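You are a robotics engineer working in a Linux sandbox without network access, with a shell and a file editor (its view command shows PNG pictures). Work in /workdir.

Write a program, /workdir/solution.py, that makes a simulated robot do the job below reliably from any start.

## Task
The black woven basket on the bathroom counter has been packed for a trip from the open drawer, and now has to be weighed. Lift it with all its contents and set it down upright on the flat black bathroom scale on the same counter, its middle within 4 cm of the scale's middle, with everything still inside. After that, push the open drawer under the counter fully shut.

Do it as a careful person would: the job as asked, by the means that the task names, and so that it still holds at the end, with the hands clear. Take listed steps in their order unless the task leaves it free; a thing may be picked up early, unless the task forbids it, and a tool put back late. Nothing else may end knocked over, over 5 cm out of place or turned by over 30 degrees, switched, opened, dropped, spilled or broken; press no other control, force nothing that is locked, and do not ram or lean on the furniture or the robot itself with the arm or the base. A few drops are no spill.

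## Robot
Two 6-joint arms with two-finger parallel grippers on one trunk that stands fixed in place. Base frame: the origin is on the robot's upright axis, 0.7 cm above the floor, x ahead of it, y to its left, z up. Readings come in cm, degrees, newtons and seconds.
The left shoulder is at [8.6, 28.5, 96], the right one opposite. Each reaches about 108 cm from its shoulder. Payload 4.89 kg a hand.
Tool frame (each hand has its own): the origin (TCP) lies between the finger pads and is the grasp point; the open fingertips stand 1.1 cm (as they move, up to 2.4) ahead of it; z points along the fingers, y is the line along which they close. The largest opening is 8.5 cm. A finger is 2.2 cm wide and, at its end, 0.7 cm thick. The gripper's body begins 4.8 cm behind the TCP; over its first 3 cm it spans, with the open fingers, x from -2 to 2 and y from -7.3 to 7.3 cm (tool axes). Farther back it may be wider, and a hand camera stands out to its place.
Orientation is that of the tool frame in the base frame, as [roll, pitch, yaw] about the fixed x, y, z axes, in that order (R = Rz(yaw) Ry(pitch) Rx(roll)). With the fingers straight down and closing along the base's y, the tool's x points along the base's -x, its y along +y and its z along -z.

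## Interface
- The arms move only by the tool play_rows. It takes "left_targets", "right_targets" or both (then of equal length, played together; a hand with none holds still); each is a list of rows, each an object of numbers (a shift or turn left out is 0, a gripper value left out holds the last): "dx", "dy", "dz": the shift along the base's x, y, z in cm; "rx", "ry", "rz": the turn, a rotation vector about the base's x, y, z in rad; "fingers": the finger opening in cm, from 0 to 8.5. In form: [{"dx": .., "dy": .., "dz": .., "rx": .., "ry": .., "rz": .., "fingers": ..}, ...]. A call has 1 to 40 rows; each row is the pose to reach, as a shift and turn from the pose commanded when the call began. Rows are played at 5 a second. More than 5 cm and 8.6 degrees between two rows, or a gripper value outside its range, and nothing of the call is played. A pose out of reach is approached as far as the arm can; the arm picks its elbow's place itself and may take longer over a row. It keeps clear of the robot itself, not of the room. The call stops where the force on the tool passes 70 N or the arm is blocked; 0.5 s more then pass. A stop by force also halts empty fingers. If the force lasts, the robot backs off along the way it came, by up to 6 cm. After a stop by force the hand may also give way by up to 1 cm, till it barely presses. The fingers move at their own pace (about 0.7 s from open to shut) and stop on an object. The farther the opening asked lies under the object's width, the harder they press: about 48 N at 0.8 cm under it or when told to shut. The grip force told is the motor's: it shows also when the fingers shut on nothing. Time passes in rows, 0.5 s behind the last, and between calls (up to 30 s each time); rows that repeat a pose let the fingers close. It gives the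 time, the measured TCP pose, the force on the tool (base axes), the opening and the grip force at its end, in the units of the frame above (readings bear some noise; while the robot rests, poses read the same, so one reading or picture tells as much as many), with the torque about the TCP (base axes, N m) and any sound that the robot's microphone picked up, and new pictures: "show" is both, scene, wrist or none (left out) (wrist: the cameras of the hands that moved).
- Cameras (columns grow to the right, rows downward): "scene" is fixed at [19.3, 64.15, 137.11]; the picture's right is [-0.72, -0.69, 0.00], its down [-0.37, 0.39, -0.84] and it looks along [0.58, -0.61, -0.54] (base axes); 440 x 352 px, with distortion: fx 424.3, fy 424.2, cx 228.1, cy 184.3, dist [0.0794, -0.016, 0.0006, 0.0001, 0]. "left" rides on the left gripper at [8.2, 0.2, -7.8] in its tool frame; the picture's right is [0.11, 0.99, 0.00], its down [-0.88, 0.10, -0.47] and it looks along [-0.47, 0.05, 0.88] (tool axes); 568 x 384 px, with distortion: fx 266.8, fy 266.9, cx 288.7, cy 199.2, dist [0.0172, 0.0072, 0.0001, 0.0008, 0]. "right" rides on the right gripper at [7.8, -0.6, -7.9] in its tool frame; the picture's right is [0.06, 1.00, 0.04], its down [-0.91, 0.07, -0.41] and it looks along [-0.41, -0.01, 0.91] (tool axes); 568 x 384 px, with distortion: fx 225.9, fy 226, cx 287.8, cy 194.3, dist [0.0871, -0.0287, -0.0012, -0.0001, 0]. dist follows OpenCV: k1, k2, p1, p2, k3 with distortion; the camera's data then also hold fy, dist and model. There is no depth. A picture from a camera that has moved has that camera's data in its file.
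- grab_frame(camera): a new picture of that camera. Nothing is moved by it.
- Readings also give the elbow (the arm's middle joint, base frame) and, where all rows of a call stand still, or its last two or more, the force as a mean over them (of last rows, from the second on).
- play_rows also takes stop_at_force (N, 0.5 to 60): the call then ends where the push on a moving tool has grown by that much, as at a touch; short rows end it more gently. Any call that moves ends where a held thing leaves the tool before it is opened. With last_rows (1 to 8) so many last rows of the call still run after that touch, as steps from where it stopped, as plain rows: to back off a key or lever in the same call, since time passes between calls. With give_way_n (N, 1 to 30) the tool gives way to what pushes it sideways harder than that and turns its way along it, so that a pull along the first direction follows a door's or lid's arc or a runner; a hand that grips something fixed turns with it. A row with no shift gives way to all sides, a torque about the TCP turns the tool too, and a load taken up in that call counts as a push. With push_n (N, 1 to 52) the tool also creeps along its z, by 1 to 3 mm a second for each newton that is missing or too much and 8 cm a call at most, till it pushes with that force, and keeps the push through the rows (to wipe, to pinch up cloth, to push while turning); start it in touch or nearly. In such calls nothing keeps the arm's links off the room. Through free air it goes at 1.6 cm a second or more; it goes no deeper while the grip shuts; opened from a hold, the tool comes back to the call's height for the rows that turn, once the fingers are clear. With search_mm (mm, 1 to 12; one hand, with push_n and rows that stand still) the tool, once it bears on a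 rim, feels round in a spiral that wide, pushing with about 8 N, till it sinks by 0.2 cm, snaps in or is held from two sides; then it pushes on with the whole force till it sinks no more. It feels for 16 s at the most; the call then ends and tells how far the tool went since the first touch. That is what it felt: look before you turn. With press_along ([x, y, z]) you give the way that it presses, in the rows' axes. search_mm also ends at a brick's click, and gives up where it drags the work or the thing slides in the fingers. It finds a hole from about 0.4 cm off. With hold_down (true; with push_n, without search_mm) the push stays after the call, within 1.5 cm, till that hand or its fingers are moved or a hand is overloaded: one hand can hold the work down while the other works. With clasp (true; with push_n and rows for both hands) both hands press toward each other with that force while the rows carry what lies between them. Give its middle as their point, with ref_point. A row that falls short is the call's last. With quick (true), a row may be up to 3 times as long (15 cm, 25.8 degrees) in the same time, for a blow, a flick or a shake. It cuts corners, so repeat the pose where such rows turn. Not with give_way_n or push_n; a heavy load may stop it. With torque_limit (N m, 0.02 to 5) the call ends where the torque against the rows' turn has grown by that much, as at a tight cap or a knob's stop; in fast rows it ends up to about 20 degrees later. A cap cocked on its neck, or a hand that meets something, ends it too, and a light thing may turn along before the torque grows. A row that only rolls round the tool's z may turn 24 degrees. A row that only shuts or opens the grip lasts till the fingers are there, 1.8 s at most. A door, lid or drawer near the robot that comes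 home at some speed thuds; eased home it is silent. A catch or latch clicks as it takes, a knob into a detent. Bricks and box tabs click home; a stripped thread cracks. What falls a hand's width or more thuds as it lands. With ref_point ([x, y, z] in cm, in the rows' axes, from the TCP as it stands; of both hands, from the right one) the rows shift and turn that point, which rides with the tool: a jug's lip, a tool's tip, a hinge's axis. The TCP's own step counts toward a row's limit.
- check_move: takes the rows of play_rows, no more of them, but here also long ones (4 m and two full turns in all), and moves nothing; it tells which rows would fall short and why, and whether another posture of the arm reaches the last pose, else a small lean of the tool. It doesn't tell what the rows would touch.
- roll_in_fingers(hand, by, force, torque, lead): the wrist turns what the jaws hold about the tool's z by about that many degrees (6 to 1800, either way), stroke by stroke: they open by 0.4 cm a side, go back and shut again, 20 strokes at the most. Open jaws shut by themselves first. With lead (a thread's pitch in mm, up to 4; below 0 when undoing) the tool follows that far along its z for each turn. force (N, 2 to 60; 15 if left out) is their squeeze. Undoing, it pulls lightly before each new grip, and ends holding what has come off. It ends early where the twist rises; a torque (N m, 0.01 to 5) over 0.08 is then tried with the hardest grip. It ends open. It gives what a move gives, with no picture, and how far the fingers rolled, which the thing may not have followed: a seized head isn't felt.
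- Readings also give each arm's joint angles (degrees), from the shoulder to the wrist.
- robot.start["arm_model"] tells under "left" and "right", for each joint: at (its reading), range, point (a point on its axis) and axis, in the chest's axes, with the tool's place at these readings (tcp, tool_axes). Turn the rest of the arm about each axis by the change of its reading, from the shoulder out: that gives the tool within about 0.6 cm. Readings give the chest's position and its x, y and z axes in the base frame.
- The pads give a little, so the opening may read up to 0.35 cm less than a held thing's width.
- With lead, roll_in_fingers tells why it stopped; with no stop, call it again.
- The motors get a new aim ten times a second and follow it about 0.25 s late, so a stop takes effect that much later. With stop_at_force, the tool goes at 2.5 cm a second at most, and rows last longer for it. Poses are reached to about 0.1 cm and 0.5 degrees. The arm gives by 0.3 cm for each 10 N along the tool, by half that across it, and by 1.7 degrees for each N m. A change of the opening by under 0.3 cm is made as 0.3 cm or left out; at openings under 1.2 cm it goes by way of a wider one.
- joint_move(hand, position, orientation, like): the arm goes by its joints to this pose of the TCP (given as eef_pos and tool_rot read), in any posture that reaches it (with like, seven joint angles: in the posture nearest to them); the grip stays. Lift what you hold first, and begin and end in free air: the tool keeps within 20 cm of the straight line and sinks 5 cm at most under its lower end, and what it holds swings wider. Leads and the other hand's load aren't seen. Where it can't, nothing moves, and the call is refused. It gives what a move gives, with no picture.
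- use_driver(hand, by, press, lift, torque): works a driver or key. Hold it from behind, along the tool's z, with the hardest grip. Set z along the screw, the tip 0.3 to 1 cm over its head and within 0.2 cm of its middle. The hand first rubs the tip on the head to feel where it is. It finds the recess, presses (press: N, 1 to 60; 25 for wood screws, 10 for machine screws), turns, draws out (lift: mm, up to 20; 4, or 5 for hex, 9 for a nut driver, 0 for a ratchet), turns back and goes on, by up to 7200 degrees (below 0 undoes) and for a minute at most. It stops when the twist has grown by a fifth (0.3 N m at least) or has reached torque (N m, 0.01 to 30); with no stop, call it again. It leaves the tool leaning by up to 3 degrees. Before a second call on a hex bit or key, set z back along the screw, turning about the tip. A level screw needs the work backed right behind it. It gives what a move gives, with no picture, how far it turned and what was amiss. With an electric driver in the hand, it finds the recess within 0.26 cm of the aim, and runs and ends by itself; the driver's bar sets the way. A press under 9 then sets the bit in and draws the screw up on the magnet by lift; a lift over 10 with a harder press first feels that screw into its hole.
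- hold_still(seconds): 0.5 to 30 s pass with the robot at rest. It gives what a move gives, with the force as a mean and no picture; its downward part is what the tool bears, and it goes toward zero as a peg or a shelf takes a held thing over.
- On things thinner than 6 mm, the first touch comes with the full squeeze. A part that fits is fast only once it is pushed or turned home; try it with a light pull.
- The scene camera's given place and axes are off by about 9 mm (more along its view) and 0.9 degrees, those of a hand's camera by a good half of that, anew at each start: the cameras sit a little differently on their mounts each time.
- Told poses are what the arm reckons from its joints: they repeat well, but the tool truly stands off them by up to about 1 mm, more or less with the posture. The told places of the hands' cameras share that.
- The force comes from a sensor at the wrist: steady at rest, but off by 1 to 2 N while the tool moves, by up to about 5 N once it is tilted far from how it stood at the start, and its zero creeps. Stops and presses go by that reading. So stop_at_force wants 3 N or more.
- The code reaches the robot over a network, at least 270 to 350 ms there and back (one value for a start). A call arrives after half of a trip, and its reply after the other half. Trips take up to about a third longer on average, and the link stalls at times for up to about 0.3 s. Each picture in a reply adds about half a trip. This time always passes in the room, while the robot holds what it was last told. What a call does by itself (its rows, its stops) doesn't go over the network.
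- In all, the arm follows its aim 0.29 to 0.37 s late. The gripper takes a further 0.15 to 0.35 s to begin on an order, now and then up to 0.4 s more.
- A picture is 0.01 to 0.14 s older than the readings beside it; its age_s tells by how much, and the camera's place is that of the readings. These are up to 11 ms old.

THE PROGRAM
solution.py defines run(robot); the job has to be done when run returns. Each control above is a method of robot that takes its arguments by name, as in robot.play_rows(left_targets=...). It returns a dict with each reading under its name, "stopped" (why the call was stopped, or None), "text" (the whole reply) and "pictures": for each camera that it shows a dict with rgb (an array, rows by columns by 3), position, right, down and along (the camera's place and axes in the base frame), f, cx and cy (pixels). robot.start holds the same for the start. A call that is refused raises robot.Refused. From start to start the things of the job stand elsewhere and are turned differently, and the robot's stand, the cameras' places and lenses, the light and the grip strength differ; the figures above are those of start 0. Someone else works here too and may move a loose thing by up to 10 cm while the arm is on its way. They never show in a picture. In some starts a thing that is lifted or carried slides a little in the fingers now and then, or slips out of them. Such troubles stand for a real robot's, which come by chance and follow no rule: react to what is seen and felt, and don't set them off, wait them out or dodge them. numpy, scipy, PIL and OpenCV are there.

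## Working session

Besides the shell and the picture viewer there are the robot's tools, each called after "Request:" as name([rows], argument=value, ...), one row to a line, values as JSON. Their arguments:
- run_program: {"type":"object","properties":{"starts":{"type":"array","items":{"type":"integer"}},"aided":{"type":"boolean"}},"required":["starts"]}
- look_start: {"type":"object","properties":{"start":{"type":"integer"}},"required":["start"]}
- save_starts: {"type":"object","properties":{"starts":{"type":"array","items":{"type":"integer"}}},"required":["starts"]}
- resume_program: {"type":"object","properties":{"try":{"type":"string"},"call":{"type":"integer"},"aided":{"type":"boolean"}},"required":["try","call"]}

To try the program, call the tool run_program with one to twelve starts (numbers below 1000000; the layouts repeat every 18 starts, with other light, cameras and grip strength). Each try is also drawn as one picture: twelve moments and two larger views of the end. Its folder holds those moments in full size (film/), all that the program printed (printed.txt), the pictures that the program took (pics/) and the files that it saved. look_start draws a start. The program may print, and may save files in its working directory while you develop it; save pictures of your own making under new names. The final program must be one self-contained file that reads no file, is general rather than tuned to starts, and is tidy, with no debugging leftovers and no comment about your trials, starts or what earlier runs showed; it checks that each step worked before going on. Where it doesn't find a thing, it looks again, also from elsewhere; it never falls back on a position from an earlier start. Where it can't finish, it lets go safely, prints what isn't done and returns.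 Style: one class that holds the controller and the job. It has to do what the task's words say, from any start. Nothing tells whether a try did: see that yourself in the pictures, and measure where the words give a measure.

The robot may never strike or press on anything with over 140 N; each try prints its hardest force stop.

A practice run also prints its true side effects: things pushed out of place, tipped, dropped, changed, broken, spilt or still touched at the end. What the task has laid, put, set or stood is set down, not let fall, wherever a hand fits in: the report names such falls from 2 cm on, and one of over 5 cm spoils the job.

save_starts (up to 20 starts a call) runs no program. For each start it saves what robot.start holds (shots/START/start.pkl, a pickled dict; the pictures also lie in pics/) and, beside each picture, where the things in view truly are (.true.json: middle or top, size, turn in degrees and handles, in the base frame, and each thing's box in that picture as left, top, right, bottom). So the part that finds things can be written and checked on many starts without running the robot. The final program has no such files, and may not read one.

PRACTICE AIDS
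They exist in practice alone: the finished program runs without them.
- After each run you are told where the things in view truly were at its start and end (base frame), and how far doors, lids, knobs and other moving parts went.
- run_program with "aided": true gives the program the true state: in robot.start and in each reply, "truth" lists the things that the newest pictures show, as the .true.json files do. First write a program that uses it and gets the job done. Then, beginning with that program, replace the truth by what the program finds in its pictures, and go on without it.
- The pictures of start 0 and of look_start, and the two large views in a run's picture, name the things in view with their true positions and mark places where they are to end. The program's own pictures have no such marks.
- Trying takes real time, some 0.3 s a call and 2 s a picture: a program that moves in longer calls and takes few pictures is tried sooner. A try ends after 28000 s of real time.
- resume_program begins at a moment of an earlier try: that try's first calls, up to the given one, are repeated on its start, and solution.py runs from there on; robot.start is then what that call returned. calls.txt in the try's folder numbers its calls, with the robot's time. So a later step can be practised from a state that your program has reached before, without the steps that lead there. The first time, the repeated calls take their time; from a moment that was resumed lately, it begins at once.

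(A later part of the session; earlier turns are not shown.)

Request:
run_program(starts=[212,213,214,215,216,217,218,219,220,221,222,223])

```text
start 212: the program ran to its end; ended at 133 s after 52 calls; force stops 0; side effects: none; picture: runs/032_start212/film.png
truly, at the start (base frame, cm): black woven basket middle [78.2, -20.3, 83.6], turned -177.0 degrees; bathroom scale pan top [84.9, 31.2, 79.6], turned -98.0 degrees; top far right counter drawer middle [78.3, 12.2, 58.5], slid to 9.33 (shut 0.0, open 35.5); blotting papers box middle [77.7, -15.6, 83.9], turned -91.0 degrees; hairbrush middle [80.7, -15.5, 86.8], turned 87.0 degrees; vapor rub box middle [77.4, -26.5, 86.7], turned -169.0 degrees; heat patches box middle [78.0, -16.5, 80.1], turned -87.0 degrees; cotton balls box middle [78.5, -26.4, 81.1], turned -177.0 degrees; bathroom scale middle [83.2, 31.4, 78.5], turned -98.0 degrees; room spray can middle [76.3, -42.7, 88.4], turned -92.0 degrees
truly, at the end (base frame, cm): 
truly, parts that move: top far right counter drawer slides from 0 (shut) to 355 (open) mm: 93.3 at the start, -0 to 93.3 on the way, -0 at the end; soap dispenser pump slides from 0 (shut) to 12 (open) mm: -0 at the start, -0 to -0 on the way, -0 at the end; left arm of the red reading glasses turns from 0 (shut) to 80 (open) degrees: -0 at the start, -0 to -0 on the way, -0 at the end; right arm of the red reading glasses turns from 0 (shut) to 80 (open) degrees: 0 at the start, 0 to 0 on the way, 0 at the end; top right counter drawer slides from 0 (shut) to 355 (open) mm: 0 at the start, 0 to 0 on the way, 0 at the end; ultrasonic cleaner start button slides from 0 (shut) to 3 (open) mm: -0 at the start, -0 to -0 on the way, -0 at the end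; pin tin lid turns from 0 (shut) to 110 (open) degrees: -0 at the start, -0 to -0 on the way, -0 at the end; pin tin lid turns from 0 (shut) to 110 (open) degrees: -0 at the start, -0 to -0 on the way, -0 at the end
The basket stands on the scale and the drawer is shut.

start 213: the program ran to its end; ended at 134 s after 53 calls; force stops 0; side effects: none; picture: runs/032_start213/film.png
truly, at the start (base frame, cm): black woven basket middle [79.6, -14.9, 92.8], turned -174.0 degrees; bathroom scale pan top [81.3, 27.6, 88.3], turned -64.0 degrees; top far right counter drawer middle [77.6, 23.0, 64.6], slid to 10.47 (shut 0.0, open 39.8); blotting papers box middle [78.9, -9.7, 93.1], turned -88.0 degrees; vapor rub box middle [79.0, -21.9, 96.2], turned -166.0 degrees; hairbrush middle [82.2, -9.5, 96.3], turned 90.0 degrees; heat patches box middle [79.2, -10.8, 88.9], turned -84.0 degrees; cotton balls box middle [80.2, -21.8, 89.9], turned -174.0 degrees; room spray can middle [78.8, -38.6, 98.2], turned -89.0 degrees; bathroom scale middle [79.6, 26.8, 87.0], turned -64.0 degrees
truly, at the end (base frame, cm): black woven basket middle [80.4, 27.1, 95.3], turned -155.0 degrees; top far right counter drawer middle [88.0, 24.2, 64.6], slid to -0.0 (shut 0.0, open 39.8); bathroom scale middle [79.6, 26.8, 87.0], turned -64.0 degrees; room spray can middle [78.8, -38.6, 98.2], turned -89.0 degrees; heat patches box middle [78.6, 30.9, 91.4], turned -64.0 degrees; blotting papers box middle [78.0, 31.7, 95.6], turned -69.0 degrees; cotton balls box middle [83.4, 20.9, 92.4], turned -154.0 degrees; tanning mousse can middle [81.1, -54.9, 96.3], turned -114.0 degrees; vapor rub box middle [82.3, 20.3, 98.7], turned -146.0 degrees; hairbrush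 middle [81.1, 33.1, 98.8], turned 110.0 degrees; nail brush middle [86.8, 24.8, 60.8], turned -86.0 degrees; body mist can middle [88.5, -37.6, 97.2], turned -104.0 degrees; pin tin lid middle [85.3, 34.7, 60.8], turned to -0.0 degrees (shut 0.0, open 110.0); pumice stone middle [88.8, 13.0, 60.8], turned -71.0 degrees
truly, parts that move: top far right counter drawer slides from 0 (shut) to 398 (open) mm: 104.7 at the start, -0 to 104.7 on the way, -0 at the end; left arm of the red reading glasses turns from 0 (shut) to 80 (open) degrees: 0 at the start, 0 to 0 on the way, 0 at the end; soap dispenser pump slides from 0 (shut) to 14 (open) mm: -0 at the start, -0 to -0 on the way, -0 at the end; right arm of the red reading glasses turns from 0 (shut) to 80 (open) degrees: 0 at the start, 0 to 0 on the way, 0 at the end; pin tin lid turns from 0 (shut) to 110 (open) degrees: -0 at the start, -0 to -0 on the way, -0 at the end; pin tin lid turns from 0 (shut) to 110 (open) degrees: -0 at the start, -0 to -0 on the way, -0 at the end; pin tin lid turns from 0 (shut) to 110 (open) degrees: -0 at the start, -0 to -0 on the way, -0 at the end; pin tin lid turns from 0 (shut) to 110 (open) degrees: -0 at the start, -0 to -0 on the way, -0 at the end
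The basket stands on the scale and the drawer is shut.

start 214: the program ran to its end; ended at 130 s after 50 calls; force stops 0; side effects: none; picture: runs/032_start214/film.png
truly, at the start (base frame, cm): black woven basket middle [74.7, -15.3, 82.9], turned 178.0 degrees; bathroom scale pan top [85.6, 26.5, 78.8], turned -108.0 degrees; top far right counter drawer middle [75.8, 17.3, 57.9], slid to 9.28 (shut 0.0, open 35.3); vapor rub box middle [73.4, -21.4, 85.9], turned -174.0 degrees; blotting papers box middle [74.6, -10.6, 83.1], turned -96.0 degrees; hairbrush middle [77.6, -10.8, 86.0], turned 82.0 degrees; heat patches box middle [74.8, -11.6, 79.4], turned -92.0 degrees; cotton balls box middle [74.5, -21.4, 80.3], turned 178.0 degrees; room spray can middle [71.8, -37.2, 87.7], turned -94.0 degrees; bathroom scale middle [84.0, 27.0, 77.7], turned -108.0 degrees; body mist can middle [80.4, -37.1, 86.7], turned -109.0 degrees; soaking bowl middle [77.1, 73.0, 79.7], turned -179.0 degrees
truly, at the end (base frame, cm): black woven basket middle [84.8, 26.5, 85.1], turned 160.0 degrees; top far right counter drawer middle [85.1, 17.5, 57.9], slid to -0.0 (shut 0.0, open 35.3); cotton balls box middle [82.8, 20.6, 82.5], turned 160.0 degrees; bathroom scale middle [84.0, 27.0, 77.7], turned -108.0 degrees; vapor rub box middle [81.7, 21.0, 88.1], turned 168.0 degrees; room spray can middle [71.8, -37.2, 87.7], turned -94.0 degrees; nail brush middle [86.2, 18.4, 54.5], turned -88.0 degrees; heat patches box middle [86.2, 29.9, 81.6], turned -110.0 degrees; tanning mousse can middle [72.6, -51.8, 86.0], turned -119.0 degrees; blotting papers box middle [86.3, 30.8, 85.3], turned -114.0 degrees
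truly, parts that move: top far right counter drawer slides from 0 (shut) to 353 (open) mm: 92.8 at the start, -0 to 92.8 on the way, -0 at the end; soap dispenser pump slides from 0 (shut) to 12 (open) mm: -0 at the start, -0 to -0 on the way, -0 at the end; left arm of the red reading glasses turns from 0 (shut) to 80 (open) degrees: 0 at the start, 0 to 0 on the way, 0 at the end; right arm of the red reading glasses turns from 0 (shut) to 80 (open) degrees: 0 at the start, 0 to 0 on the way, 0 at the end; pin tin lid turns from 0 (shut) to 110 (open) degrees: -0 at the start, -0 to -0 on the way, -0 at the end; pin tin lid turns from 0 (shut) to 110 (open) degrees: -0 at the start, -0 to -0 on the way, -0 at the end; pin tin lid turns from 0 (shut) to 110 (open) degrees: -0 at the start, -0 to -0 on the way, -0 at the end; middle far right counter drawer slides from 0 (shut) to 353 (open) mm: 0 at the start, 0 to 0 on the way, 0 at the end
The basket stands on the scale and the drawer is shut.

start 215: the program ran to its end; ended at 451 s after 203 calls; force stops 0; side effects: none; picture: runs/032_start215/film.png
truly, at the start (base frame, cm): black woven basket middle [70.7, -29.9, 92.1], turned 180.0 degrees; bathroom scale pan top [86.5, 20.9, 87.6], turned -90.0 degrees; top far right counter drawer middle [75.2, 8.0, 64.1], slid to 10.39 (shut 0.0, open 39.5); hairbrush middle [73.8, -24.8, 95.6], turned 84.0 degrees; blotting papers box middle [70.5, -24.7, 92.4], turned -94.0 degrees; vapor rub box middle [69.4, -36.7, 95.5], turned -172.0 degrees; heat patches box middle [70.7, -25.7, 88.2], turned -90.0 degrees; cotton balls box middle [70.7, -36.7, 89.3], turned 180.0 degrees; room spray can middle [64.4, -52.3, 97.5], turned -100.0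 degrees
truly, at the end (base frame, cm): black woven basket middle [84.8, 21.1, 94.6], turned 179.0 degrees; top far right counter drawer middle [85.5, 7.1, 64.1], slid to -0.0 (shut 0.0, open 39.5); room spray can middle [64.4, -52.3, 97.5], turned -100.0 degrees; body mist can middle [74.0, -53.2, 96.4], turned -115.0 degrees; tanning mousse can middle [63.6, -68.6, 95.6], turned -125.0 degrees; left arm of the red reading glasses middle [69.2, -62.3, 87.5], turned to 0.0 degrees (shut 0.0, open 80.0); bathroom scale middle [84.6, 20.9, 86.4], turned -90.0 degrees; nail brush middle [84.4, 8.0, 60.4], turned -97.0 degrees; cotton balls box middle [84.7, 14.3, 91.8], turned 179.0 degrees; pin tin lid middle [84.9, 17.9, 60.4], turned to -0.0 degrees (shut 0.0, open 110.0); pumice stone middle [83.3, -4.4, 60.4], turned -115.0 degrees; scent refill can middle [88.7, -50.5, 97.0], turned -110.0 degrees; vapor rub box middle [83.4, 14.3, 98.0], turned -173.0 degrees
truly, parts that move: top far right counter drawer slides from 0 (shut) to 395 (open) mm: 103.9 at the start, -0 to 104.7 on the way, -0 at the end; soap dispenser pump slides from 0 (shut) to 14 (open) mm: -0 at the start, -0 to -0 on the way, -0 at the end; left arm of the red reading glasses turns from 0 (shut) to 80 (open) degrees: 0 at the start, 0 to 0 on the way, 0 at the end; right arm of the red reading glasses turns from 0 (shut) to 80 (open) degrees: 0 at the start, 0 to 0 on the way, 0 at the end; pin tin lid turns from 0 (shut) to 110 (open) degrees: -0 at the start, -0 to -0 on the way, -0 at the end; pin tin lid turns from 0 (shut) to 110 (open) degrees: -0 at the start, -0 to -0 on the way, -0 at the end; middle far right counter drawer slides from 0 (shut) to 395 (open) mm: 0 at the start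, 0 to 0 on the way, 0 at the end; pin tin lid turns from 0 (shut) to 110 (open) degrees: -0 at the start, -0 to -0 on the way, -0 at the end
The basket stands on the scale and the drawer is shut.

start 216: the program ran to its end; ended at 139 s after 54 calls; force stops 0; side effects: none; picture: runs/032_start216/film.png
truly, at the start (base frame, cm): black woven basket middle [76.2, -14.6, 85.7], turned -176.0 degrees; bathroom scale pan top [79.2, 25.0, 81.4], turned -81.0 degrees; top far right counter drawer middle [74.9, 20.5, 59.5], slid to 9.73 (shut 0.0, open 37.0); blotting papers box middle [75.6, -9.8, 85.9], turned -90.0 degrees; hairbrush middle [78.7, -9.6, 88.9], turned 88.0 degrees; vapor rub box middle [75.6, -21.1, 88.8], turned -168.0 degrees; heat patches box middle [75.9, -10.7, 82.0], turned -86.0 degrees; bathroom scale middle [77.5, 24.7, 80.3], turned -81.0 degrees; cotton balls box middle [76.7, -21.0, 83.0], turned -176.0 degrees; room spray can middle [74.1, -36.8, 90.7], turned -90.0 degrees; soaking bowl middle [72.9, 78.9, 82.3], turned -175.0 degrees
truly, at the end (base frame, cm): black woven basket middle [78.1, 24.7, 88.0], turned -172.0 degrees; top far right counter drawer middle [84.6, 21.2, 59.5], slid to 0.0 (shut 0.0, open 37.0); bathroom scale middle [77.5, 24.7, 80.3], turned -81.0 degrees; heat patches box middle [77.5, 28.6, 84.4], turned -82.0 degrees; cotton balls box middle [79.0, 18.3, 85.3], turned -172.0 degrees; blotting papers box middle [77.2, 29.5, 88.2], turned -86.0 degrees; vapor rub box middle [77.8, 18.2, 91.2], turned -164.0 degrees; room spray can middle [74.1, -36.8, 90.7], turned -90.0 degrees; hairbrush middle [80.3, 29.9, 91.3], turned 92.0 degrees; pin tin lid middle [82.5, 31.1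, 55.9], turned to -0.0 degrees (shut 0.0, open 110.0); tanning mousse can middle [75.7, -52.0, 88.9], turned -115.0 degrees; nail brush middle [85.8, 22.1, 55.9], turned -113.0 degrees
truly, parts that move: top far right counter drawer slides from 0 (shut) to 370 (open) mm: 97.3 at the start, -0 to 97.3 on the way, 0 at the end; soap dispenser pump slides from 0 (shut) to 13 (open) mm: -0 at the start, -0 to -0 on the way, -0 at the end; left arm of the red reading glasses turns from 0 (shut) to 80 (open) degrees: -0 at the start, -0 to -0 on the way, -0 at the end; right arm of the red reading glasses turns from 0 (shut) to 80 (open) degrees: 0 at the start, 0 to 0 on the way, 0 at the end; pin tin lid turns from 0 (shut) to 110 (open) degrees: -0 at the start, -0 to -0 on the way, -0 at the end; pin tin lid turns from 0 (shut) to 110 (open) degrees: -0 at the start, -0 to -0 on the way, -0 at the end; pin tin lid turns from 0 (shut) to 110 (open) degrees: -0 at the start, -0 to -0 on the way, -0 at the end; pin tin lid turns from 0 (shut) to 110 (open) degrees: -0 at the start, -0 to -0 on the way, -0 at the end
The basket stands on the scale and the drawer is shut.

start 217: the program ran to its end; ended at 132 s after 53 calls; force stops 0; side effects: none; picture: runs/032_start217/film.png
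truly, at the start (base frame, cm): black woven basket middle [76.4, -28.1, 83.5], turned 169.0 degrees; bathroom scale pan top [89.2, 23.4, 79.4], turned -103.0 degrees; top far right counter drawer middle [79.0, 4.8, 58.4], slid to 9.3 (shut 0.0, open 35.3); vapor rub box middle [74.2, -33.9, 86.5], turned 177.0 degrees; blotting papers box middle [77.1, -23.5, 83.7], turned -105.0 degrees; hairbrush middle [80.0, -24.1, 86.6], turned 73.0 degrees; cotton balls box middle [75.3, -34.1, 80.9], turned 169.0 degrees; heat patches box middle [77.1, -24.4, 80.0], turned -101.0 degrees; room spray can middle [71.0, -49.4, 88.3], turned -98.0 degrees; bathroom scale middle [87.5, 23.8, 78.3], turned -103.0 degrees; body mist can middle [79.7, -49.9, 87.3], turned -113.0 degrees
truly, at the end (base frame, cm): black woven basket middle [87.9, 23.3, 85.7], turned 165.0 degrees; top far right counter drawer middle [88.3, 4.3, 58.4], slid to -0.0 (shut 0.0, open 35.3); room spray can middle [71.0, -49.4, 88.3], turned -98.0 degrees; cotton balls box middle [86.3, 17.4, 83.1], turned 165.0 degrees; nail brush middle [87.3, 5.1, 55.1], turned -95.0 degrees; pumice stone middle [86.0, -5.0, 55.1], turned -95.0 degrees; pin tin lid middle [87.5, 13.9, 55.0], turned to -0.0 degrees (shut 0.0, open 110.0); vapor rub box middle [85.2, 17.7, 88.7], turned 173.0 degrees; bathroom scale middle [87.5, 23.8, 78.3], turned -103.0 degrees; body mist can middle [79.7, -49.9, 87.3], turned -113.0 degrees
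truly, parts that move: top far right counter drawer slides from 0 (shut) to 353 (open) mm: 93 at the start, 0 to 94.7 on the way, -0 at the end; soap dispenser pump slides from 0 (shut) to 12 (open) mm: -0 at the start, -0 to -0 on the way, -0 at the end; right arm of the red reading glasses turns from 0 (shut) to 80 (open) degrees: 0 at the start, 0 to 0 on the way, 0 at the end; left arm of the red reading glasses turns from 0 (shut) to 80 (open) degrees: 0 at the start, 0 to 0 on the way, 0 at the end; ultrasonic cleaner start button slides from 0 (shut) to 3 (open) mm: -0 at the start, -0 to -0 on the way, -0 at the end; pin tin lid turns from 0 (shut) to 110 (open) degrees: -0 at the start, -0 to -0 on the way, -0 at the end; pin tin lid turns from 0 (shut) to 110 (open) degrees: -0 at the start, -0 to -0 on the way, -0 at the end; middle far right counter drawer slides from 0 (shut) to 353 (open) mm: 0 at the start, 0 to 0 on the way, 0 at the end
The basket stands on the scale and the drawer is shut.

start 218: the program ran to its end; ended at 127 s after 49 calls; force stops 0; side effects: none; picture: runs/032_start218/film.png
truly, at the start (base frame, cm): black woven basket middle [76.0, -17.3, 91.4], turned -176.0 degrees; bathroom scale pan top [82.3, 21.5, 86.9], turned -88.0 degrees; top far right counter drawer middle [76.0, 19.0, 63.7], slid to 10.28 (shut 0.0, open 39.1); vapor rub box middle [75.3, -24.2, 94.7], turned -168.0 degrees; blotting papers box middle [75.5, -12.2, 91.7], turned -90.0 degrees; hairbrush middle [78.8, -12.1, 94.8], turned 88.0 degrees; heat patches box middle [75.7, -13.2, 87.6], turned -86.0 degrees; cotton balls box middle [76.5, -24.1, 88.6], turned -176.0 degrees; room spray can middle [72.4, -41.4, 96.7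], turned -93.0 degrees; body mist can middle [81.9, -41.1, 95.7], turned -108.0 degrees
truly, at the end (base frame, cm): black woven basket middle [81.9, 21.2, 93.9], turned -179.0 degrees; top far right counter drawer middle [86.3, 19.4, 63.7], slid to 0.0 (shut 0.0, open 39.1); room spray can middle [72.4, -41.4, 96.7], turned -93.0 degrees; bathroom scale middle [80.5, 21.4, 85.7], turned -88.0 degrees; tanning mousse can middle [73.5, -57.5, 94.8], turned -118.0 degrees; body mist can middle [81.9, -41.1, 95.7], turned -108.0 degrees; cotton balls box middle [82.0, 14.4, 91.0], turned -179.0 degrees; heat patches box middle [81.9, 25.2, 90.0], turned -89.0 degrees; vapor rub box middle [80.8, 14.4, 97.2], turned -171.0 degrees; blotting papers box middle [81.7, 26.2, 94.1], turned -93.0 degrees; left arm of the red reading glasses middle [78.3, -50.6, 86.8], turned to 0.0 degrees (shut 0.0, open 80.0)
truly, parts that move: top far right counter drawer slides from 0 (shut) to 391 (open) mm: 102.8 at the start, -0 to 103.5 on the way, 0 at the end; left arm of the red reading glasses turns from 0 (shut) to 80 (open) degrees: 0 at the start, 0 to 0 on the way, 0 at the end; soap dispenser pump slides from 0 (shut) to 13 (open) mm: -0 at the start, -0 to -0 on the way, -0 at the end; right arm of the red reading glasses turns from 0 (shut) to 80 (open) degrees: 0 at the start, 0 to 0 on the way, 0 at the end; pin tin lid turns from 0 (shut) to 110 (open) degrees: -0 at the start, -0 to -0 on the way, -0 at the end; pin tin lid turns from 0 (shut) to 110 (open) degrees: -0 at the start, -0 to -0 on the way, -0 at the end; pin tin lid turns from 0 (shut) to 110 (open) degrees: -0 at the start, -0 to -0 on the way, -0 at the end; pin tin lid turns from 0 (shut) to 110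 (open) degrees: -0 at the start, -0 to -0 on the way, -0 at the end
The basket stands on the scale and the drawer is shut.

start 219: the program ran to its end; ended at 127 s after 52 calls; force stops 0; side effects: none; picture: runs/032_start219/film.png
truly, at the start (base frame, cm): black woven basket middle [73.2, -16.0, 82.9], turned -177.0 degrees; bathroom scale pan top [78.8, 20.7, 78.7], turned -88.0 degrees; top far right counter drawer middle [72.7, 16.9, 57.5], slid to 9.43 (shut 0.0, open 35.8); vapor rub box middle [72.4, -22.2, 85.9], turned -169.0 degrees; blotting papers box middle [72.7, -11.3, 83.1], turned -91.0 degrees; hairbrush middle [75.8, -11.2, 86.0], turned 87.0 degrees; heat patches box middle [73.0, -12.2, 79.3], turned -87.0 degrees; cotton balls box middle [73.5, -22.2, 80.3], turned -177.0 degrees; bathroom scale middle [77.1, 20.6, 77.6], turned -88.0 degrees; room spray can middle [70.1, -38.6, 87.7], turned -92.0 degrees; body mist can middle [78.9, -38.2, 86.8], turned -107.0 degrees; silver ring middle [89.1, 55.7, 77.1], turned -180.0 degrees; gold ring middle [93.4, 55.7, 77.1], turned -180.0 degrees; jewelry dish middle [91.0, 59.9, 77.1], turned -180.0 degrees; ultrasonic cleaner start button middle [101.5, 50.3, 81.4], slid to -0.0 (shut 0.0, open 0.3); gold bangle middle [91.0, 61.8, 77.1], turned -180.0 degrees
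truly, at the end (base frame, cm): black woven basket middle [77.3, 20.4, 85.1], turned -178.0 degrees; top far right counter drawer middle [82.1, 17.3, 57.5], slid to 0.0 (shut 0.0, open 35.8); bathroom scale middle [77.1, 20.6, 77.6], turned -88.0 degrees; cotton balls box middle [77.5, 14.1, 82.5], turned -178.0 degrees; heat patches box middle [77.2, 24.2, 81.6], turned -88.0 degrees; vapor rub box middle [76.3, 14.1, 88.2], turned -170.0 degrees; blotting papers box middle [77.0, 25.2, 85.3], turned -92.0 degrees; nail brush middle [81.1, 18.0, 54.0], turned -89.0 degrees; room spray can middle [70.1, -38.6, 87.7], turned -92.0 degrees; pin tin lid middle [80.3, 27.0, 54.0], turned to -0.0 degrees (shut 0.0, open 110.0); hairbrush middle [80.1, 25.2, 88.3], turned 86.0 degrees; pumice stone middle [82.3, 7.0, 54.0], turned -79.0 degrees; tanning mousse can middle [71.2, -53.3, 86.0], turned -117.0 degrees; body mist can middle [78.9, -38.2, 86.8], turned -107.0 degrees
truly, parts that move: top far right counter drawer slides from 0 (shut) to 358 (open) mm: 94.3 at the start, -0 to 94.3 on the way, 0 at the end; ultrasonic cleaner start button slides from 0 (shut) to 3 (open) mm: -0 at the start, -0 to -0 on the way, -0 at the end; soap dispenser pump slides from 0 (shut) to 12 (open) mm: -0 at the start, -0 to -0 on the way, -0 at the end; left arm of the red reading glasses turns from 0 (shut) to 80 (open) degrees: 0 at the start, 0 to 0 on the way, 0 at the end; right arm of the red reading glasses turns from 0 (shut) to 80 (open) degrees: 0 at the start, 0 to 0 on the way, 0 at the end; pin tin lid turns from 0 (shut) to 110 (open) degrees: -0 at the start, -0 to -0 on the way, -0 at the end; pin tin lid turns from 0 (shut) to 110 (open) degrees: -0 at the start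, -0 to -0 on the way, -0 at the end; pin tin lid turns from 0 (shut) to 110 (open) degrees: -0 at the start, -0 to -0 on the way, -0 at the end
The basket stands on the scale and the drawer is shut.

start 220: the program ran to its end; ended at 132 s after 54 calls; force stops 0; side effects: none; picture: runs/032_start220/film.png
truly, at the start (base frame, cm): black woven basket middle [73.9, -8.2, 92.1], turned -173.0 degrees; bathroom scale pan top [81.3, 28.3, 87.6], turned -82.0 degrees; top far right counter drawer middle [72.5, 27.9, 64.3], slid to 10.32 (shut 0.0, open 39.2); vapor rub box middle [73.5, -15.1, 95.4], turned -165.0 degrees; blotting papers box middle [73.0, -3.1, 92.3], turned -87.0 degrees; hairbrush middle [76.3, -2.8, 95.5], turned 91.0 degrees; cotton balls box middle [74.7, -15.0, 89.2], turned -173.0 degrees; room spray can middle [72.2, -32.9, 97.4], turned -90.0 degrees; heat patches box middle [73.4, -4.1, 88.2], turned -83.0 degrees; body mist can middle [81.7, -32.1, 96.4], turned -105.0 degrees; bathroom scale middle [79.4, 28.0, 86.3], turned -82.0 degrees; left arm of the red reading glasses middle [78.6, -41.8, 87.5], turned to 0.0 degrees (shut 0.0, open 80.0); tanning mousse can middle [74.1, -48.9, 95.5], turned -115.0 degrees
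truly, at the end (base frame, cm): black woven basket middle [80.2, 27.9, 94.5], turned -174.0 degrees; top far right counter drawer middle [82.7, 28.8, 64.3], slid to 0.0 (shut 0.0, open 39.2); room spray can middle [72.2, -32.9, 97.4], turned -90.0 degrees; tanning mousse can middle [74.1, -48.9, 95.5], turned -115.0 degrees; bathroom scale middle [79.4, 28.0, 86.3], turned -82.0 degrees; body mist can middle [81.7, -32.1, 96.4], turned -105.0 degrees; heat patches box middle [79.8, 32.0, 90.7], turned -84.0 degrees; cotton balls box middle [81.0, 21.2, 91.7], turned -174.0 degrees; blotting papers box middle [79.4, 33.0, 94.8], turned -88.0 degrees; nail brush middle [81.5, 29.5, 60.5], turned -87.0 degrees; left arm of the red reading glasses middle [78.6, -41.8, 87.5], turned to 0.0 degrees (shut 0.0, open 80.0); vapor rub box middle [79.7, 21.0, 97.9], turned -166.0 degrees
truly, parts that move: top far right counter drawer slides from 0 (shut) to 392 (open) mm: 103.2 at the start, -0 to 105.4 on the way, 0 at the end; left arm of the red reading glasses turns from 0 (shut) to 80 (open) degrees: 0 at the start, 0 to 0 on the way, 0 at the end; soap dispenser pump slides from 0 (shut) to 13 (open) mm: -0 at the start, -0 to -0 on the way, -0 at the end; right arm of the red reading glasses turns from 0 (shut) to 80 (open) degrees: 0 at the start, 0 to 0 on the way, 0 at the end; pin tin lid turns from 0 (shut) to 110 (open) degrees: -0 at the start, -0 to -0 on the way, -0 at the end; pin tin lid turns from 0 (shut) to 110 (open) degrees: -0 at the start, -0 to -0 on the way, -0 at the end; pin tin lid turns from 0 (shut) to 110 (open) degrees: -0 at the start, -0 to -0 on the way, -0 at the end; pin tin lid turns from 0 (shut) to 110 (open) degrees: -0 at the start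, -0 to -0 on the way, -0 at the end
The basket stands on the scale and the drawer is shut.

start 221: the program ran to its end; ended at 132 s after 52 calls; force stops 0; side effects: none; picture: runs/032_start221/film.png
truly, at the start (base frame, cm): black woven basket middle [77.9, -24.9, 92.4], turned 177.0 degrees; bathroom scale pan top [91.5, 9.3, 87.9], turned -104.0 degrees; top far right counter drawer middle [82.7, 12.5, 64.6], slid to 10.35 (shut 0.0, open 39.3); vapor rub box middle [76.3, -31.7, 95.8], turned -175.0 degrees; blotting papers box middle [77.9, -19.8, 92.7], turned -97.0 degrees; hairbrush middle [81.2, -20.0, 95.9], turned 81.0 degrees; room spray can middle [71.7, -47.5, 97.8], turned -100.0 degrees; heat patches box middle [78.1, -20.8, 88.6], turned -93.0 degrees; cotton balls box middle [77.6, -31.8, 89.6], turned 177.0 degrees
truly, at the end (base frame, cm): black woven basket middle [90.2, 9.7, 94.9], turned 166.0 degrees; top far right counter drawer middle [93.0, 11.6, 64.6], slid to -0.0 (shut 0.0, open 39.3); room spray can middle [71.7, -47.5, 97.8], turned -100.0 degrees; body mist can middle [81.3, -48.4, 96.7], turned -115.0 degrees; tanning mousse can middle [70.8, -63.7, 95.9], turned -125.0 degrees; bathroom scale middle [89.7, 9.8, 86.7], turned -104.0 degrees; cotton balls box middle [88.5, 3.0, 92.1], turned 166.0 degrees; heat patches box middle [91.2, 13.7, 91.0], turned -104.0 degrees; vapor rub box middle [87.3, 3.3, 98.3], turned 174.0 degrees; nail brush middle [91.9, 12.4, 60.8], turned -97.0 degrees; blotting papers box middle [91.2, 14.8, 95.2], turned -108.0 degrees; left arm of the red reading glasses middle [76.5, -57.5, 87.8], turned to 0.0 degrees (shut 0.0, open 80.0); pin tin lid middle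 [92.5, 22.3, 60.8], turned to -0.0 degrees (shut 0.0, open 110.0)
truly, parts that move: top far right counter drawer slides from 0 (shut) to 393 (open) mm: 103.5 at the start, 0 to 103.9 on the way, -0 at the end; left arm of the red reading glasses turns from 0 (shut) to 80 (open) degrees: 0 at the start, 0 to 0 on the way, 0 at the end; soap dispenser pump slides from 0 (shut) to 13 (open) mm: -0 at the start, -0 to -0 on the way, -0 at the end; right arm of the red reading glasses turns from 0 (shut) to 80 (open) degrees: 0 at the start, 0 to 0 on the way, 0 at the end; pin tin lid turns from 0 (shut) to 110 (open) degrees: -0 at the start, -0 to -0 on the way, -0 at the end; pin tin lid turns from 0 (shut) to 110 (open) degrees: -0 at the start, -0 to -0 on the way, -0 at the end; pin tin lid turns from 0 (shut) to 110 (open) degrees: -0 at the start, -0 to -0 on the way, -0 at the end; middle far right counter drawer slides from 0 (shut) to 393 (open) mm: 0 at the start, 0 to 0 on the way, 0 at the end
The basket stands on the scale and the drawer is shut.

start 222: the program ran to its end; ended at 137 s after 53 calls; force stops 0; side effects: none; picture: runs/032_start222/film.png
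truly, at the start (base frame, cm): black woven basket middle [74.2, -17.8, 81.3], turned -180.0 degrees; bathroom scale pan top [84.7, 33.8, 77.3], turned -83.0 degrees; top far right counter drawer middle [75.4, 14.7, 56.4], slid to 9.26 (shut 0.0, open 35.2); vapor rub box middle [73.2, -23.9, 84.3], turned -172.0 degrees; hairbrush middle [77.0, -13.2, 84.4], turned 84.0 degrees; blotting papers box middle [74.0, -13.2, 81.5], turned -94.0 degrees; heat patches box middle [74.2, -14.1, 77.8], turned -90.0 degrees; cotton balls box middle [74.3, -23.9, 78.7], turned -180.0 degrees; room spray can middle [71.9, -39.7, 86.1], turned -93.0 degrees; body mist can middle [80.5, -39.5, 85.1], turned -108.0 degrees; basin stopper middle [88.7, -4.4, 76.2], turned -121.0 degrees; bathroom scale middle [83.0, 33.6, 76.2], turned -83.0 degrees; scent refill can middle [93.3, -35.7, 85.6], turned -103.0 degrees; soap dispenser pump middle [105.1, -11.5, 89.7], slid to -0.0 (shut 0.0, open 1.2); left arm of the red reading glasses middle [77.2, -48.0, 77.1], turned to 0.0 degrees (shut 0.0, open 80.0); tanning mousse can middle [72.8, -54.2, 84.4], turned -118.0 degrees
truly, at the end (base frame, cm): black woven basket middle [83.4, 33.5, 83.5], turned -174.0 degrees; top far right counter drawer middle [84.6, 15.0, 56.4], slid to -0.0 (shut 0.0, open 35.2); nail brush middle [83.6, 15.7, 53.0], turned -90.0 degrees; pin tin lid middle [83.0, 24.5, 53.0], turned to -0.0 degrees (shut 0.0, open 110.0); pumice stone middle [84.1, 4.8, 53.0], turned -78.0 degrees; cotton balls box middle [84.0, 27.4, 81.0], turned -174.0 degrees; bathroom scale middle [83.0, 33.6, 76.2], turned -83.0 degrees; room spray can middle [71.9, -39.7, 86.1], turned -93.0 degrees; vapor rub box middle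 [82.9, 27.3, 86.5], turned -166.0 degrees; heat patches box middle [83.0, 37.2, 80.0], turned -84.0 degrees
truly, parts that move: top far right counter drawer slides from 0 (shut) to 352 (open) mm: 92.6 at the start, -0 to 92.6 on the way, -0 at the end; soap dispenser pump slides from 0 (shut) to 12 (open) mm: -0 at the start, -0 to -0 on the way, -0 at the end; left arm of the red reading glasses turns from 0 (shut) to 80 (open) degrees: 0 at the start, 0 to 0 on the way, 0 at the end; right arm of the red reading glasses turns from 0 (shut) to 80 (open) degrees: 0 at the start, 0 to 0 on the way, 0 at the end; ultrasonic cleaner start button slides from 0 (shut) to 3 (open) mm: -0 at the start, -0 to -0 on the way, -0 at the end; pin tin lid turns from 0 (shut) to 110 (open) degrees: -0 at the start, -0 to -0 on the way, -0 at the end; pin tin lid turns from 0 (shut) to 110 (open) degrees: -0 at the start, -0 to -0 on the way, -0 at the end; pin tin lid turns from 0 (shut) to 110 (open) degrees: -0 at the start, -0 to -0 on the way, -0 at the end
The basket stands on the scale and the drawer is shut.

start 223: the program ran to its end; ended at 148 s after 63 calls; force stops 0; side effects: none; picture: runs/032_start223/film.png
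truly, at the start (base frame, cm): black woven basket middle [82.7, -9.6, 90.2], turned -177.0 degrees; bathroom scale pan top [95.0, 29.9, 85.7], turned -97.0 degrees; top far right counter drawer middle [80.9, 26.1, 62.6], slid to 10.26 (shut 0.0, open 39.0); vapor rub box middle [81.8, -16.4, 93.5], turned -169.0 degrees; blotting papers box middle [82.3, -4.5, 90.5], turned -91.0 degrees; hairbrush middle [85.6, -4.4, 93.6], turned 87.0 degrees; heat patches box middle [82.5, -5.5, 86.4], turned -87.0 degrees; cotton balls box middle [83.0, -16.4, 87.4], turned -177.0 degrees; room spray can middle [80.4, -34.3, 95.5], turned -90.0 degrees
truly, at the end (base frame, cm): black woven basket middle [92.8, 29.7, 92.7], turned 171.0 degrees; top far right counter drawer middle [91.1, 27.0, 62.6], slid to 0.0 (shut 0.0, open 39.0); room spray can middle [80.4, -34.3, 95.5], turned -90.0 degrees; tanning mousse can middle [82.3, -50.3, 93.6], turned -115.0 degrees; nail brush middle [89.9, 27.7, 58.9], turned -87.0 degrees; pin tin lid middle [88.7, 37.4, 58.8], turned to -0.0 degrees (shut 0.0, open 110.0); cotton balls box middle [91.7, 23.0, 89.8], turned 171.0 degrees; pumice stone middle [90.8, 15.7, 58.9], turned -68.0 degrees; bathroom scale middle [93.2, 30.1, 84.5], turned -97.0 degrees; vapor rub box middle [89.6, 23.2, 96.0], turned 179.0 degrees
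truly, parts that move: top far right counter drawer slides from 0 (shut) to 390 (open) mm: 102.6 at the start, 0 to 102.9 on the way, 0 at the end; left arm of the red reading glasses turns from 0 (shut) to 80 (open) degrees: 0 at the start, 0 to 0 on the way, 0 at the end; right arm of the red reading glasses turns from 0 (shut) to 80 (open) degrees: 0 at the start, 0 to 0 on the way, 0 at the end; soap dispenser pump slides from 0 (shut) to 13 (open) mm: -0 at the start, -0 to -0 on the way, -0 at the end; pin tin lid turns from 0 (shut) to 110 (open) degrees: -0 at the start, -0 to -0 on the way, -0 at the end; pin tin lid turns from 0 (shut) to 110 (open) degrees: -0 at the start, -0 to -0 on the way, -0 at the end; pin tin lid turns from 0 (shut) to 110 (open) degrees: -0 at the start, -0 to -0 on the way, -0 at the end; pin tin lid turns from 0 (shut) to 110 (open) degrees: -0 at the start, -0 to -0 on the way, -0 at the end
The basket stands on the scale and the drawer is shut.
```

View /workdir/runs/032_start212/film.png

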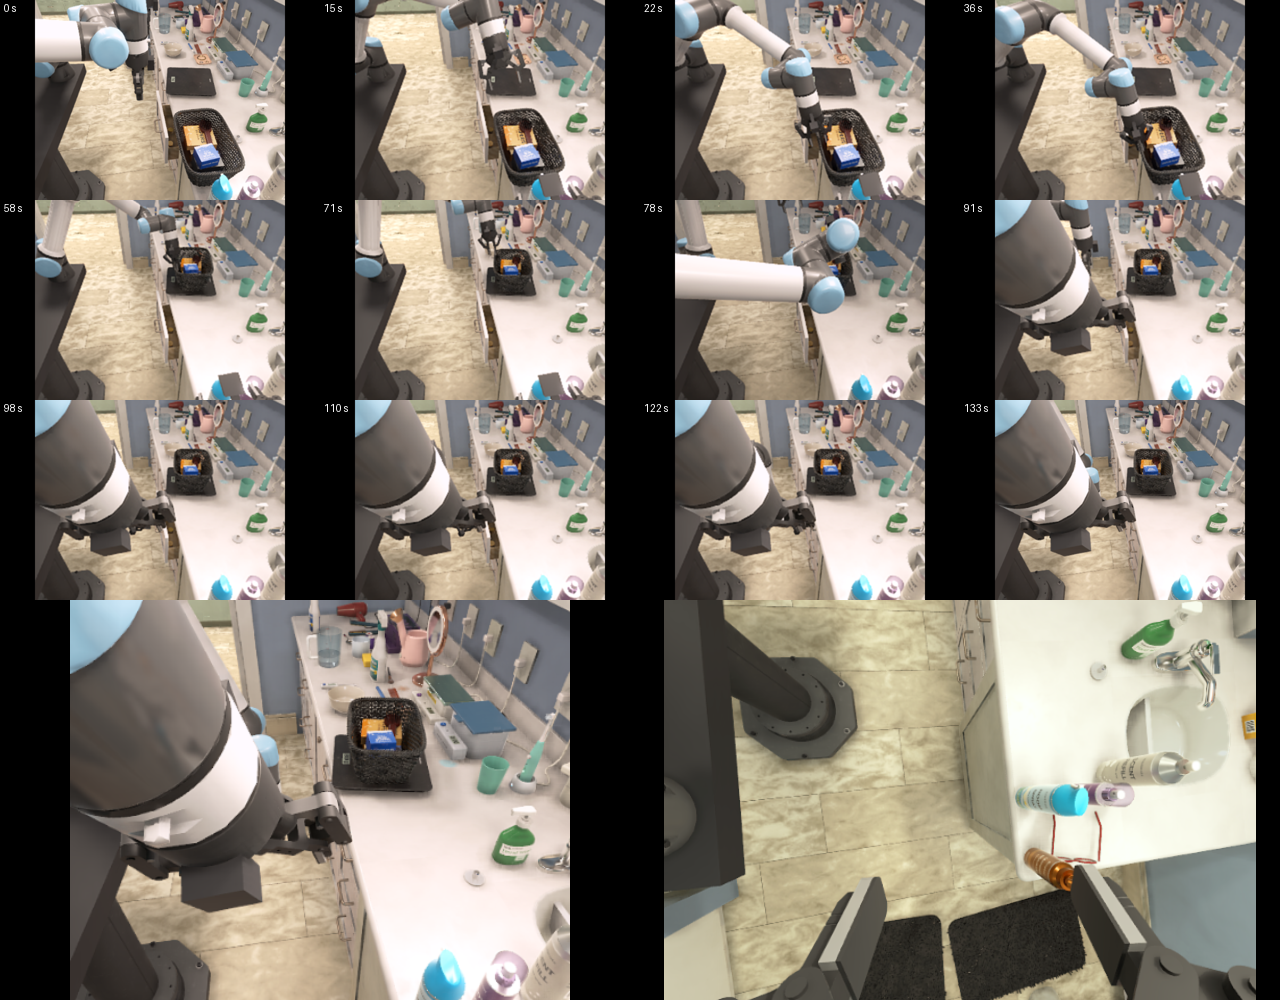

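View /workdir/runs/032_start215/film.png

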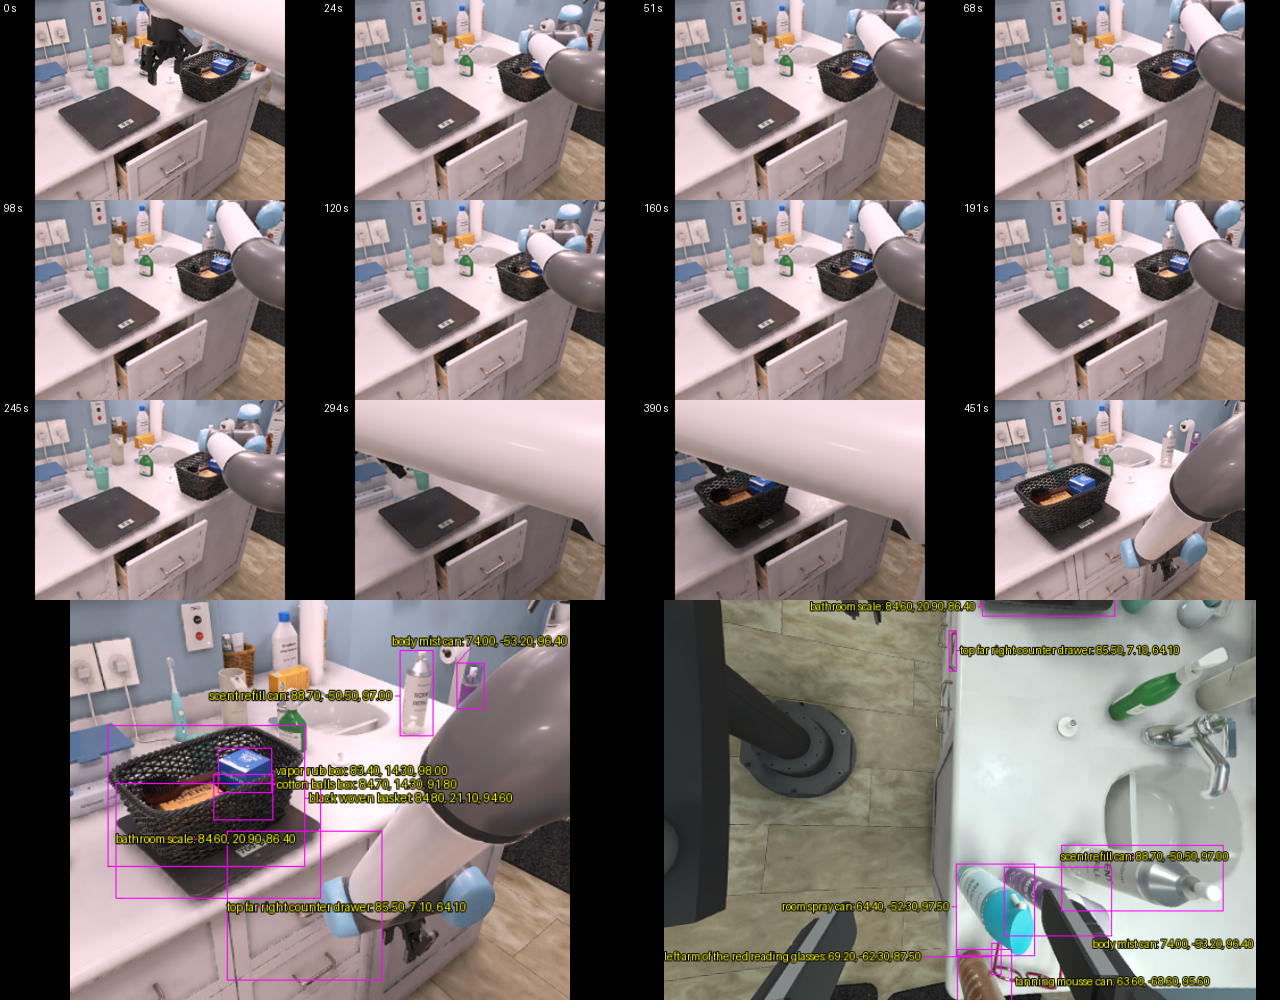

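```bash
cd /workdir; ls runs/032_start215 runs/032_start215/pics | head -30; cut -c1-220 runs/032_start215/calls.txt | head -120
```

```text
runs/032_start215:
calls.txt
film
film.png
pics
printed.txt
solution.py

runs/032_start215/pics:
000_left.json
000_left.png
000_right.json
000_right.png
000_scene.json
000_scene.png
004_left.json
004_left.png
005_right.json
005_right.png
007_left.json
007_left.png
008_right.json
008_right.png
011_right.json
011_right.png
012_left.json
012_left.png
015_right.json
015_right.png
018_right.json
1 1.5 s play_rows
2 5.1 s play_rows
3 5.5 s grab_frame
4 6.0 s grab_frame
5 8.4 s play_rows
6 8.7 s grab_frame
7 9.2 s grab_frame
8 15.7 s play_rows
9 16.1 s grab_frame
10 16.6 s grab_frame
11 17.7 s check_move
12 19.7 s play_rows
13 20.1 s grab_frame
14 24.5 s play_rows
15 24.8 s grab_frame
16 27.8 s play_rows
17 29.3 s play_rows
18 31.2 s play_rows
19 36.8 s play_rows
20 38.7 s play_rows
21 39.0 s grab_frame
22 39.6 s grab_frame
23 44.3 s play_rows
24 44.7 s grab_frame
25 45.2 s grab_frame
26 45.9 s check_move
27 50.6 s play_rows
28 50.9 s grab_frame
29 55.3 s play_rows
30 55.6 s grab_frame
31 58.6 s play_rows
32 60.2 s play_rows
33 62.0 s play_rows
34 67.6 s play_rows
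35 69.6 s play_rows
36 70.0 s grab_frame
37 70.5 s grab_frame
38 75.3 s play_rows
39 75.7 s grab_frame
40 76.2 s grab_frame
41 76.9 s check_move
42 81.8 s play_rows
43 82.1 s grab_frame
44 86.3 s play_rows
45 86.7 s grab_frame
46 89.5 s play_rows
47 90.9 s play_rows
48 92.6 s play_rows
49 98.3 s play_rows
50 100.1 s play_rows
51 100.5 s grab_frame
52 101.0 s grab_frame
53 105.8 s play_rows
54 106.2 s grab_frame
55 106.8 s grab_frame
56 107.5 s check_move
57 112.2 s play_rows
58 112.5 s grab_frame
59 116.7 s play_rows
60 117.1 s grab_frame
61 119.9 s play_rows
62 121.7 s play_rows
63 123.6 s play_rows
64 129.2 s play_rows
65 131.2 s play_rows
66 131.5 s grab_frame
67 132.2 s grab_frame
68 136.9 s play_rows
69 137.2 s grab_frame
70 137.7 s grab_frame
71 138.5 s check_move
72 143.3 s play_rows
73 143.6 s grab_frame
74 147.8 s play_rows
75 148.1 s grab_frame
76 151.0 s play_rows
77 152.7 s play_rows
78 154.6 s play_rows
79 160.2 s play_rows
80 162.2 s play_rows
81 162.6 s grab_frame
82 163.1 s grab_frame
83 167.9 s play_rows
84 168.2 s grab_frame
85 168.7 s grab_frame
86 169.5 s check_move
87 174.2 s play_rows
88 174.6 s grab_frame
89 178.9 s play_rows
90 179.3 s grab_frame
91 182.2 s play_rows
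92 183.7 s play_rows
93 185.6 s play_rows
94 191.3 s play_rows
95 193.9 s play_rows
96 194.2 s grab_frame
97 194.7 s grab_frame
98 199.6 s play_rows
99 199.9 s grab_frame
100 200.5 s grab_frame
101 201.2 s check_move
102 206.0 s play_rows
103 206.3 s grab_frame
104 210.5 s play_rows
105 210.9 s grab_frame
106 213.7 s play_rows
107 215.4 s play_rows
108 217.1 s play_rows
109 222.7 s play_rows
110 225.4 s play_rows
111 225.7 s grab_frame
112 226.2 s grab_frame
113 230.9 s play_rows
114 231.3 s grab_frame
115 231.8 s grab_frame
116 232.5 s check_move
117 237.1 s play_rows
118 237.4 s grab_frame
119 241.6 s play_rows
120 242.1 s grab_frame
```

```bash
cd /workdir/dev; cat exp.py nodrawer.py relg.py; (cat main.py wrap.py; echo "_run0=Job.run"; cat exp.py nodrawer.py relg.py) > ../solution.py; cat rec.py
```

```text
def _rel(j):
    T=j.robot.truth; b=T['black woven basket']; Rb=turn(yaw=b['yaw']+180); Rh=j.rotation()@j.grip.T
    s='   REL t%.0f inhand %s dyaw %.1f tilt %s ft %s |'%(j.state['time'],(Rh.T@(np.array(b['centre'])-j.position())).round(2).tolist(),(b['yaw']-Rotation.from_matrix(Rh).as_euler('xyz',degrees=True)[2])%360-180,b['tilt'],(np.array(b['foot_top_z'])-j.position()[2]).round(1).tolist())
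    for n in ['vapor rub box','blotting papers box','hairbrush']:
        if n in T: s+=' %s %d %d'%((Rb.T@(np.array(T[n]['centre'])-b['centre'])).round(1).tolist(),(T[n]['yaw']-b['yaw'])%360,T[n]['tilt'])
    _w(s)
def _exp(self):
    self.survey(); self.inspect_basket()
    assert self.grip_basket()
    self.follow_hand(); _rel(self); home=self.basket.copy(); h=home[Z]+SCALE.height*home[SIZE]+CLEARANCE
    self.carry_to(np.r_[home[:2],h],home[YAW]); _rel(self); self.look('left')
    for i in range(3):
        p,y=(placed(self.scale,SCALE_AIM),self.scale[YAW]) if i%2==0 else (home,home[YAW])
        self.carry_to(np.r_[p[:2],h],y,stop_at_force=30); _rel(self); self.look('left')
    self.set_down_basket(); _rel(self)
Job.run=_exp
Job.run=_run0
Job.shut_drawer=lambda self:None
_sd=Job.set_down_basket
def _sd2(self): _rel(self); _sd(self); _rel(self)
Job.set_down_basket=_sd2
_gb=Job.grip_basket
def _gb2(self,sh):
    r=_gb(self,sh); self.look('right'); _rel(self); return r
Job.grip_basket=_gb2
import pickle,sys,cv2,numpy as np
sys.path.insert(0,'/workdir/dev')
from tile import tile
def rec(d): return pickle.load(open(f'/workdir/runs/{d}/rec.pkl','rb'))
if __name__=='__main__':
    ims=[]
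    for a in sys.argv[3:]:
        d,ix=a.split(':'); R=rec(d)
        for i in ix.split(','):
            n,k,r=R[int(i)]; im=r['pictures'][k['camera']]['rgb'][:,:,::-1].copy(); cv2.putText(im,f'{d[9:]}:{i}',(5,25),0,0.9,(0,0,255),2); ims.append(im)
    tile(ims,int(sys.argv[1]),'/workdir/dev/t.png',float(sys.argv[2]))
```

Request:
run_program(starts=[215], aided=true)

```text
start 215: the program ran to its end; ended at 396 s after 202 calls; force stops 0; side effects: none; picture: runs/033_start215/film.png
truly, at the start (base frame, cm): black woven basket middle [70.7, -29.9, 92.1], turned 180.0 degrees; bathroom scale pan top [86.5, 20.9, 87.6], turned -90.0 degrees; top far right counter drawer middle [75.2, 8.0, 64.1], slid to 10.39 (shut 0.0, open 39.5); hairbrush middle [73.8, -24.8, 95.6], turned 84.0 degrees; blotting papers box middle [70.5, -24.7, 92.4], turned -94.0 degrees; vapor rub box middle [69.4, -36.7, 95.5], turned -172.0 degrees; heat patches box middle [70.7, -25.7, 88.2], turned -90.0 degrees; cotton balls box middle [70.7, -36.7, 89.3], turned 180.0 degrees; room spray can middle [64.4, -52.3, 97.5], turned -100.0 degrees
truly, at the end (base frame, cm): black woven basket middle [74.4, -29.7, 92.1], turned -179.0 degrees; bathroom scale pan top [86.5, 20.9, 87.6], turned -90.0 degrees; top far right counter drawer middle [75.2, 8.0, 64.1], slid to 10.39 (shut 0.0, open 39.5); room spray can middle [64.4, -52.3, 97.5], turned -100.0 degrees; body mist can middle [74.0, -53.2, 96.4], turned -115.0 degrees; tanning mousse can middle [63.6, -68.6, 95.6], turned -125.0 degrees; left arm of the red reading glasses middle [69.2, -62.3, 87.5], turned to 0.0 degrees (shut 0.0, open 80.0); scent refill can middle [88.7, -50.5, 97.0], turned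 -110.0 degrees; vapor rub box middle [73.3, -36.6, 95.5], turned -170.0 degrees; right arm of the red reading glasses middle [81.8, -66.1, 87.5], turned to 0.0 degrees (shut 0.0, open 80.0); cotton balls box middle [74.6, -36.5, 89.3], turned -178.0 degrees
truly, parts that move: top far right counter drawer slides from 0 (shut) to 395 (open) mm: 103.9 at the start, 103.9 to 103.9 on the way, 103.9 at the end; soap dispenser pump slides from 0 (shut) to 14 (open) mm: -0 at the start, -0 to -0 on the way, -0 at the end; left arm of the red reading glasses turns from 0 (shut) to 80 (open) degrees: 0 at the start, 0 to 0 on the way, 0 at the end; right arm of the red reading glasses turns from 0 (shut) to 80 (open) degrees: 0 at the start, 0 to 0 on the way, 0 at the end
Not done: the basket is not on the scale and the drawer is not shut (the basket could not be brought to the scale's middle).
```

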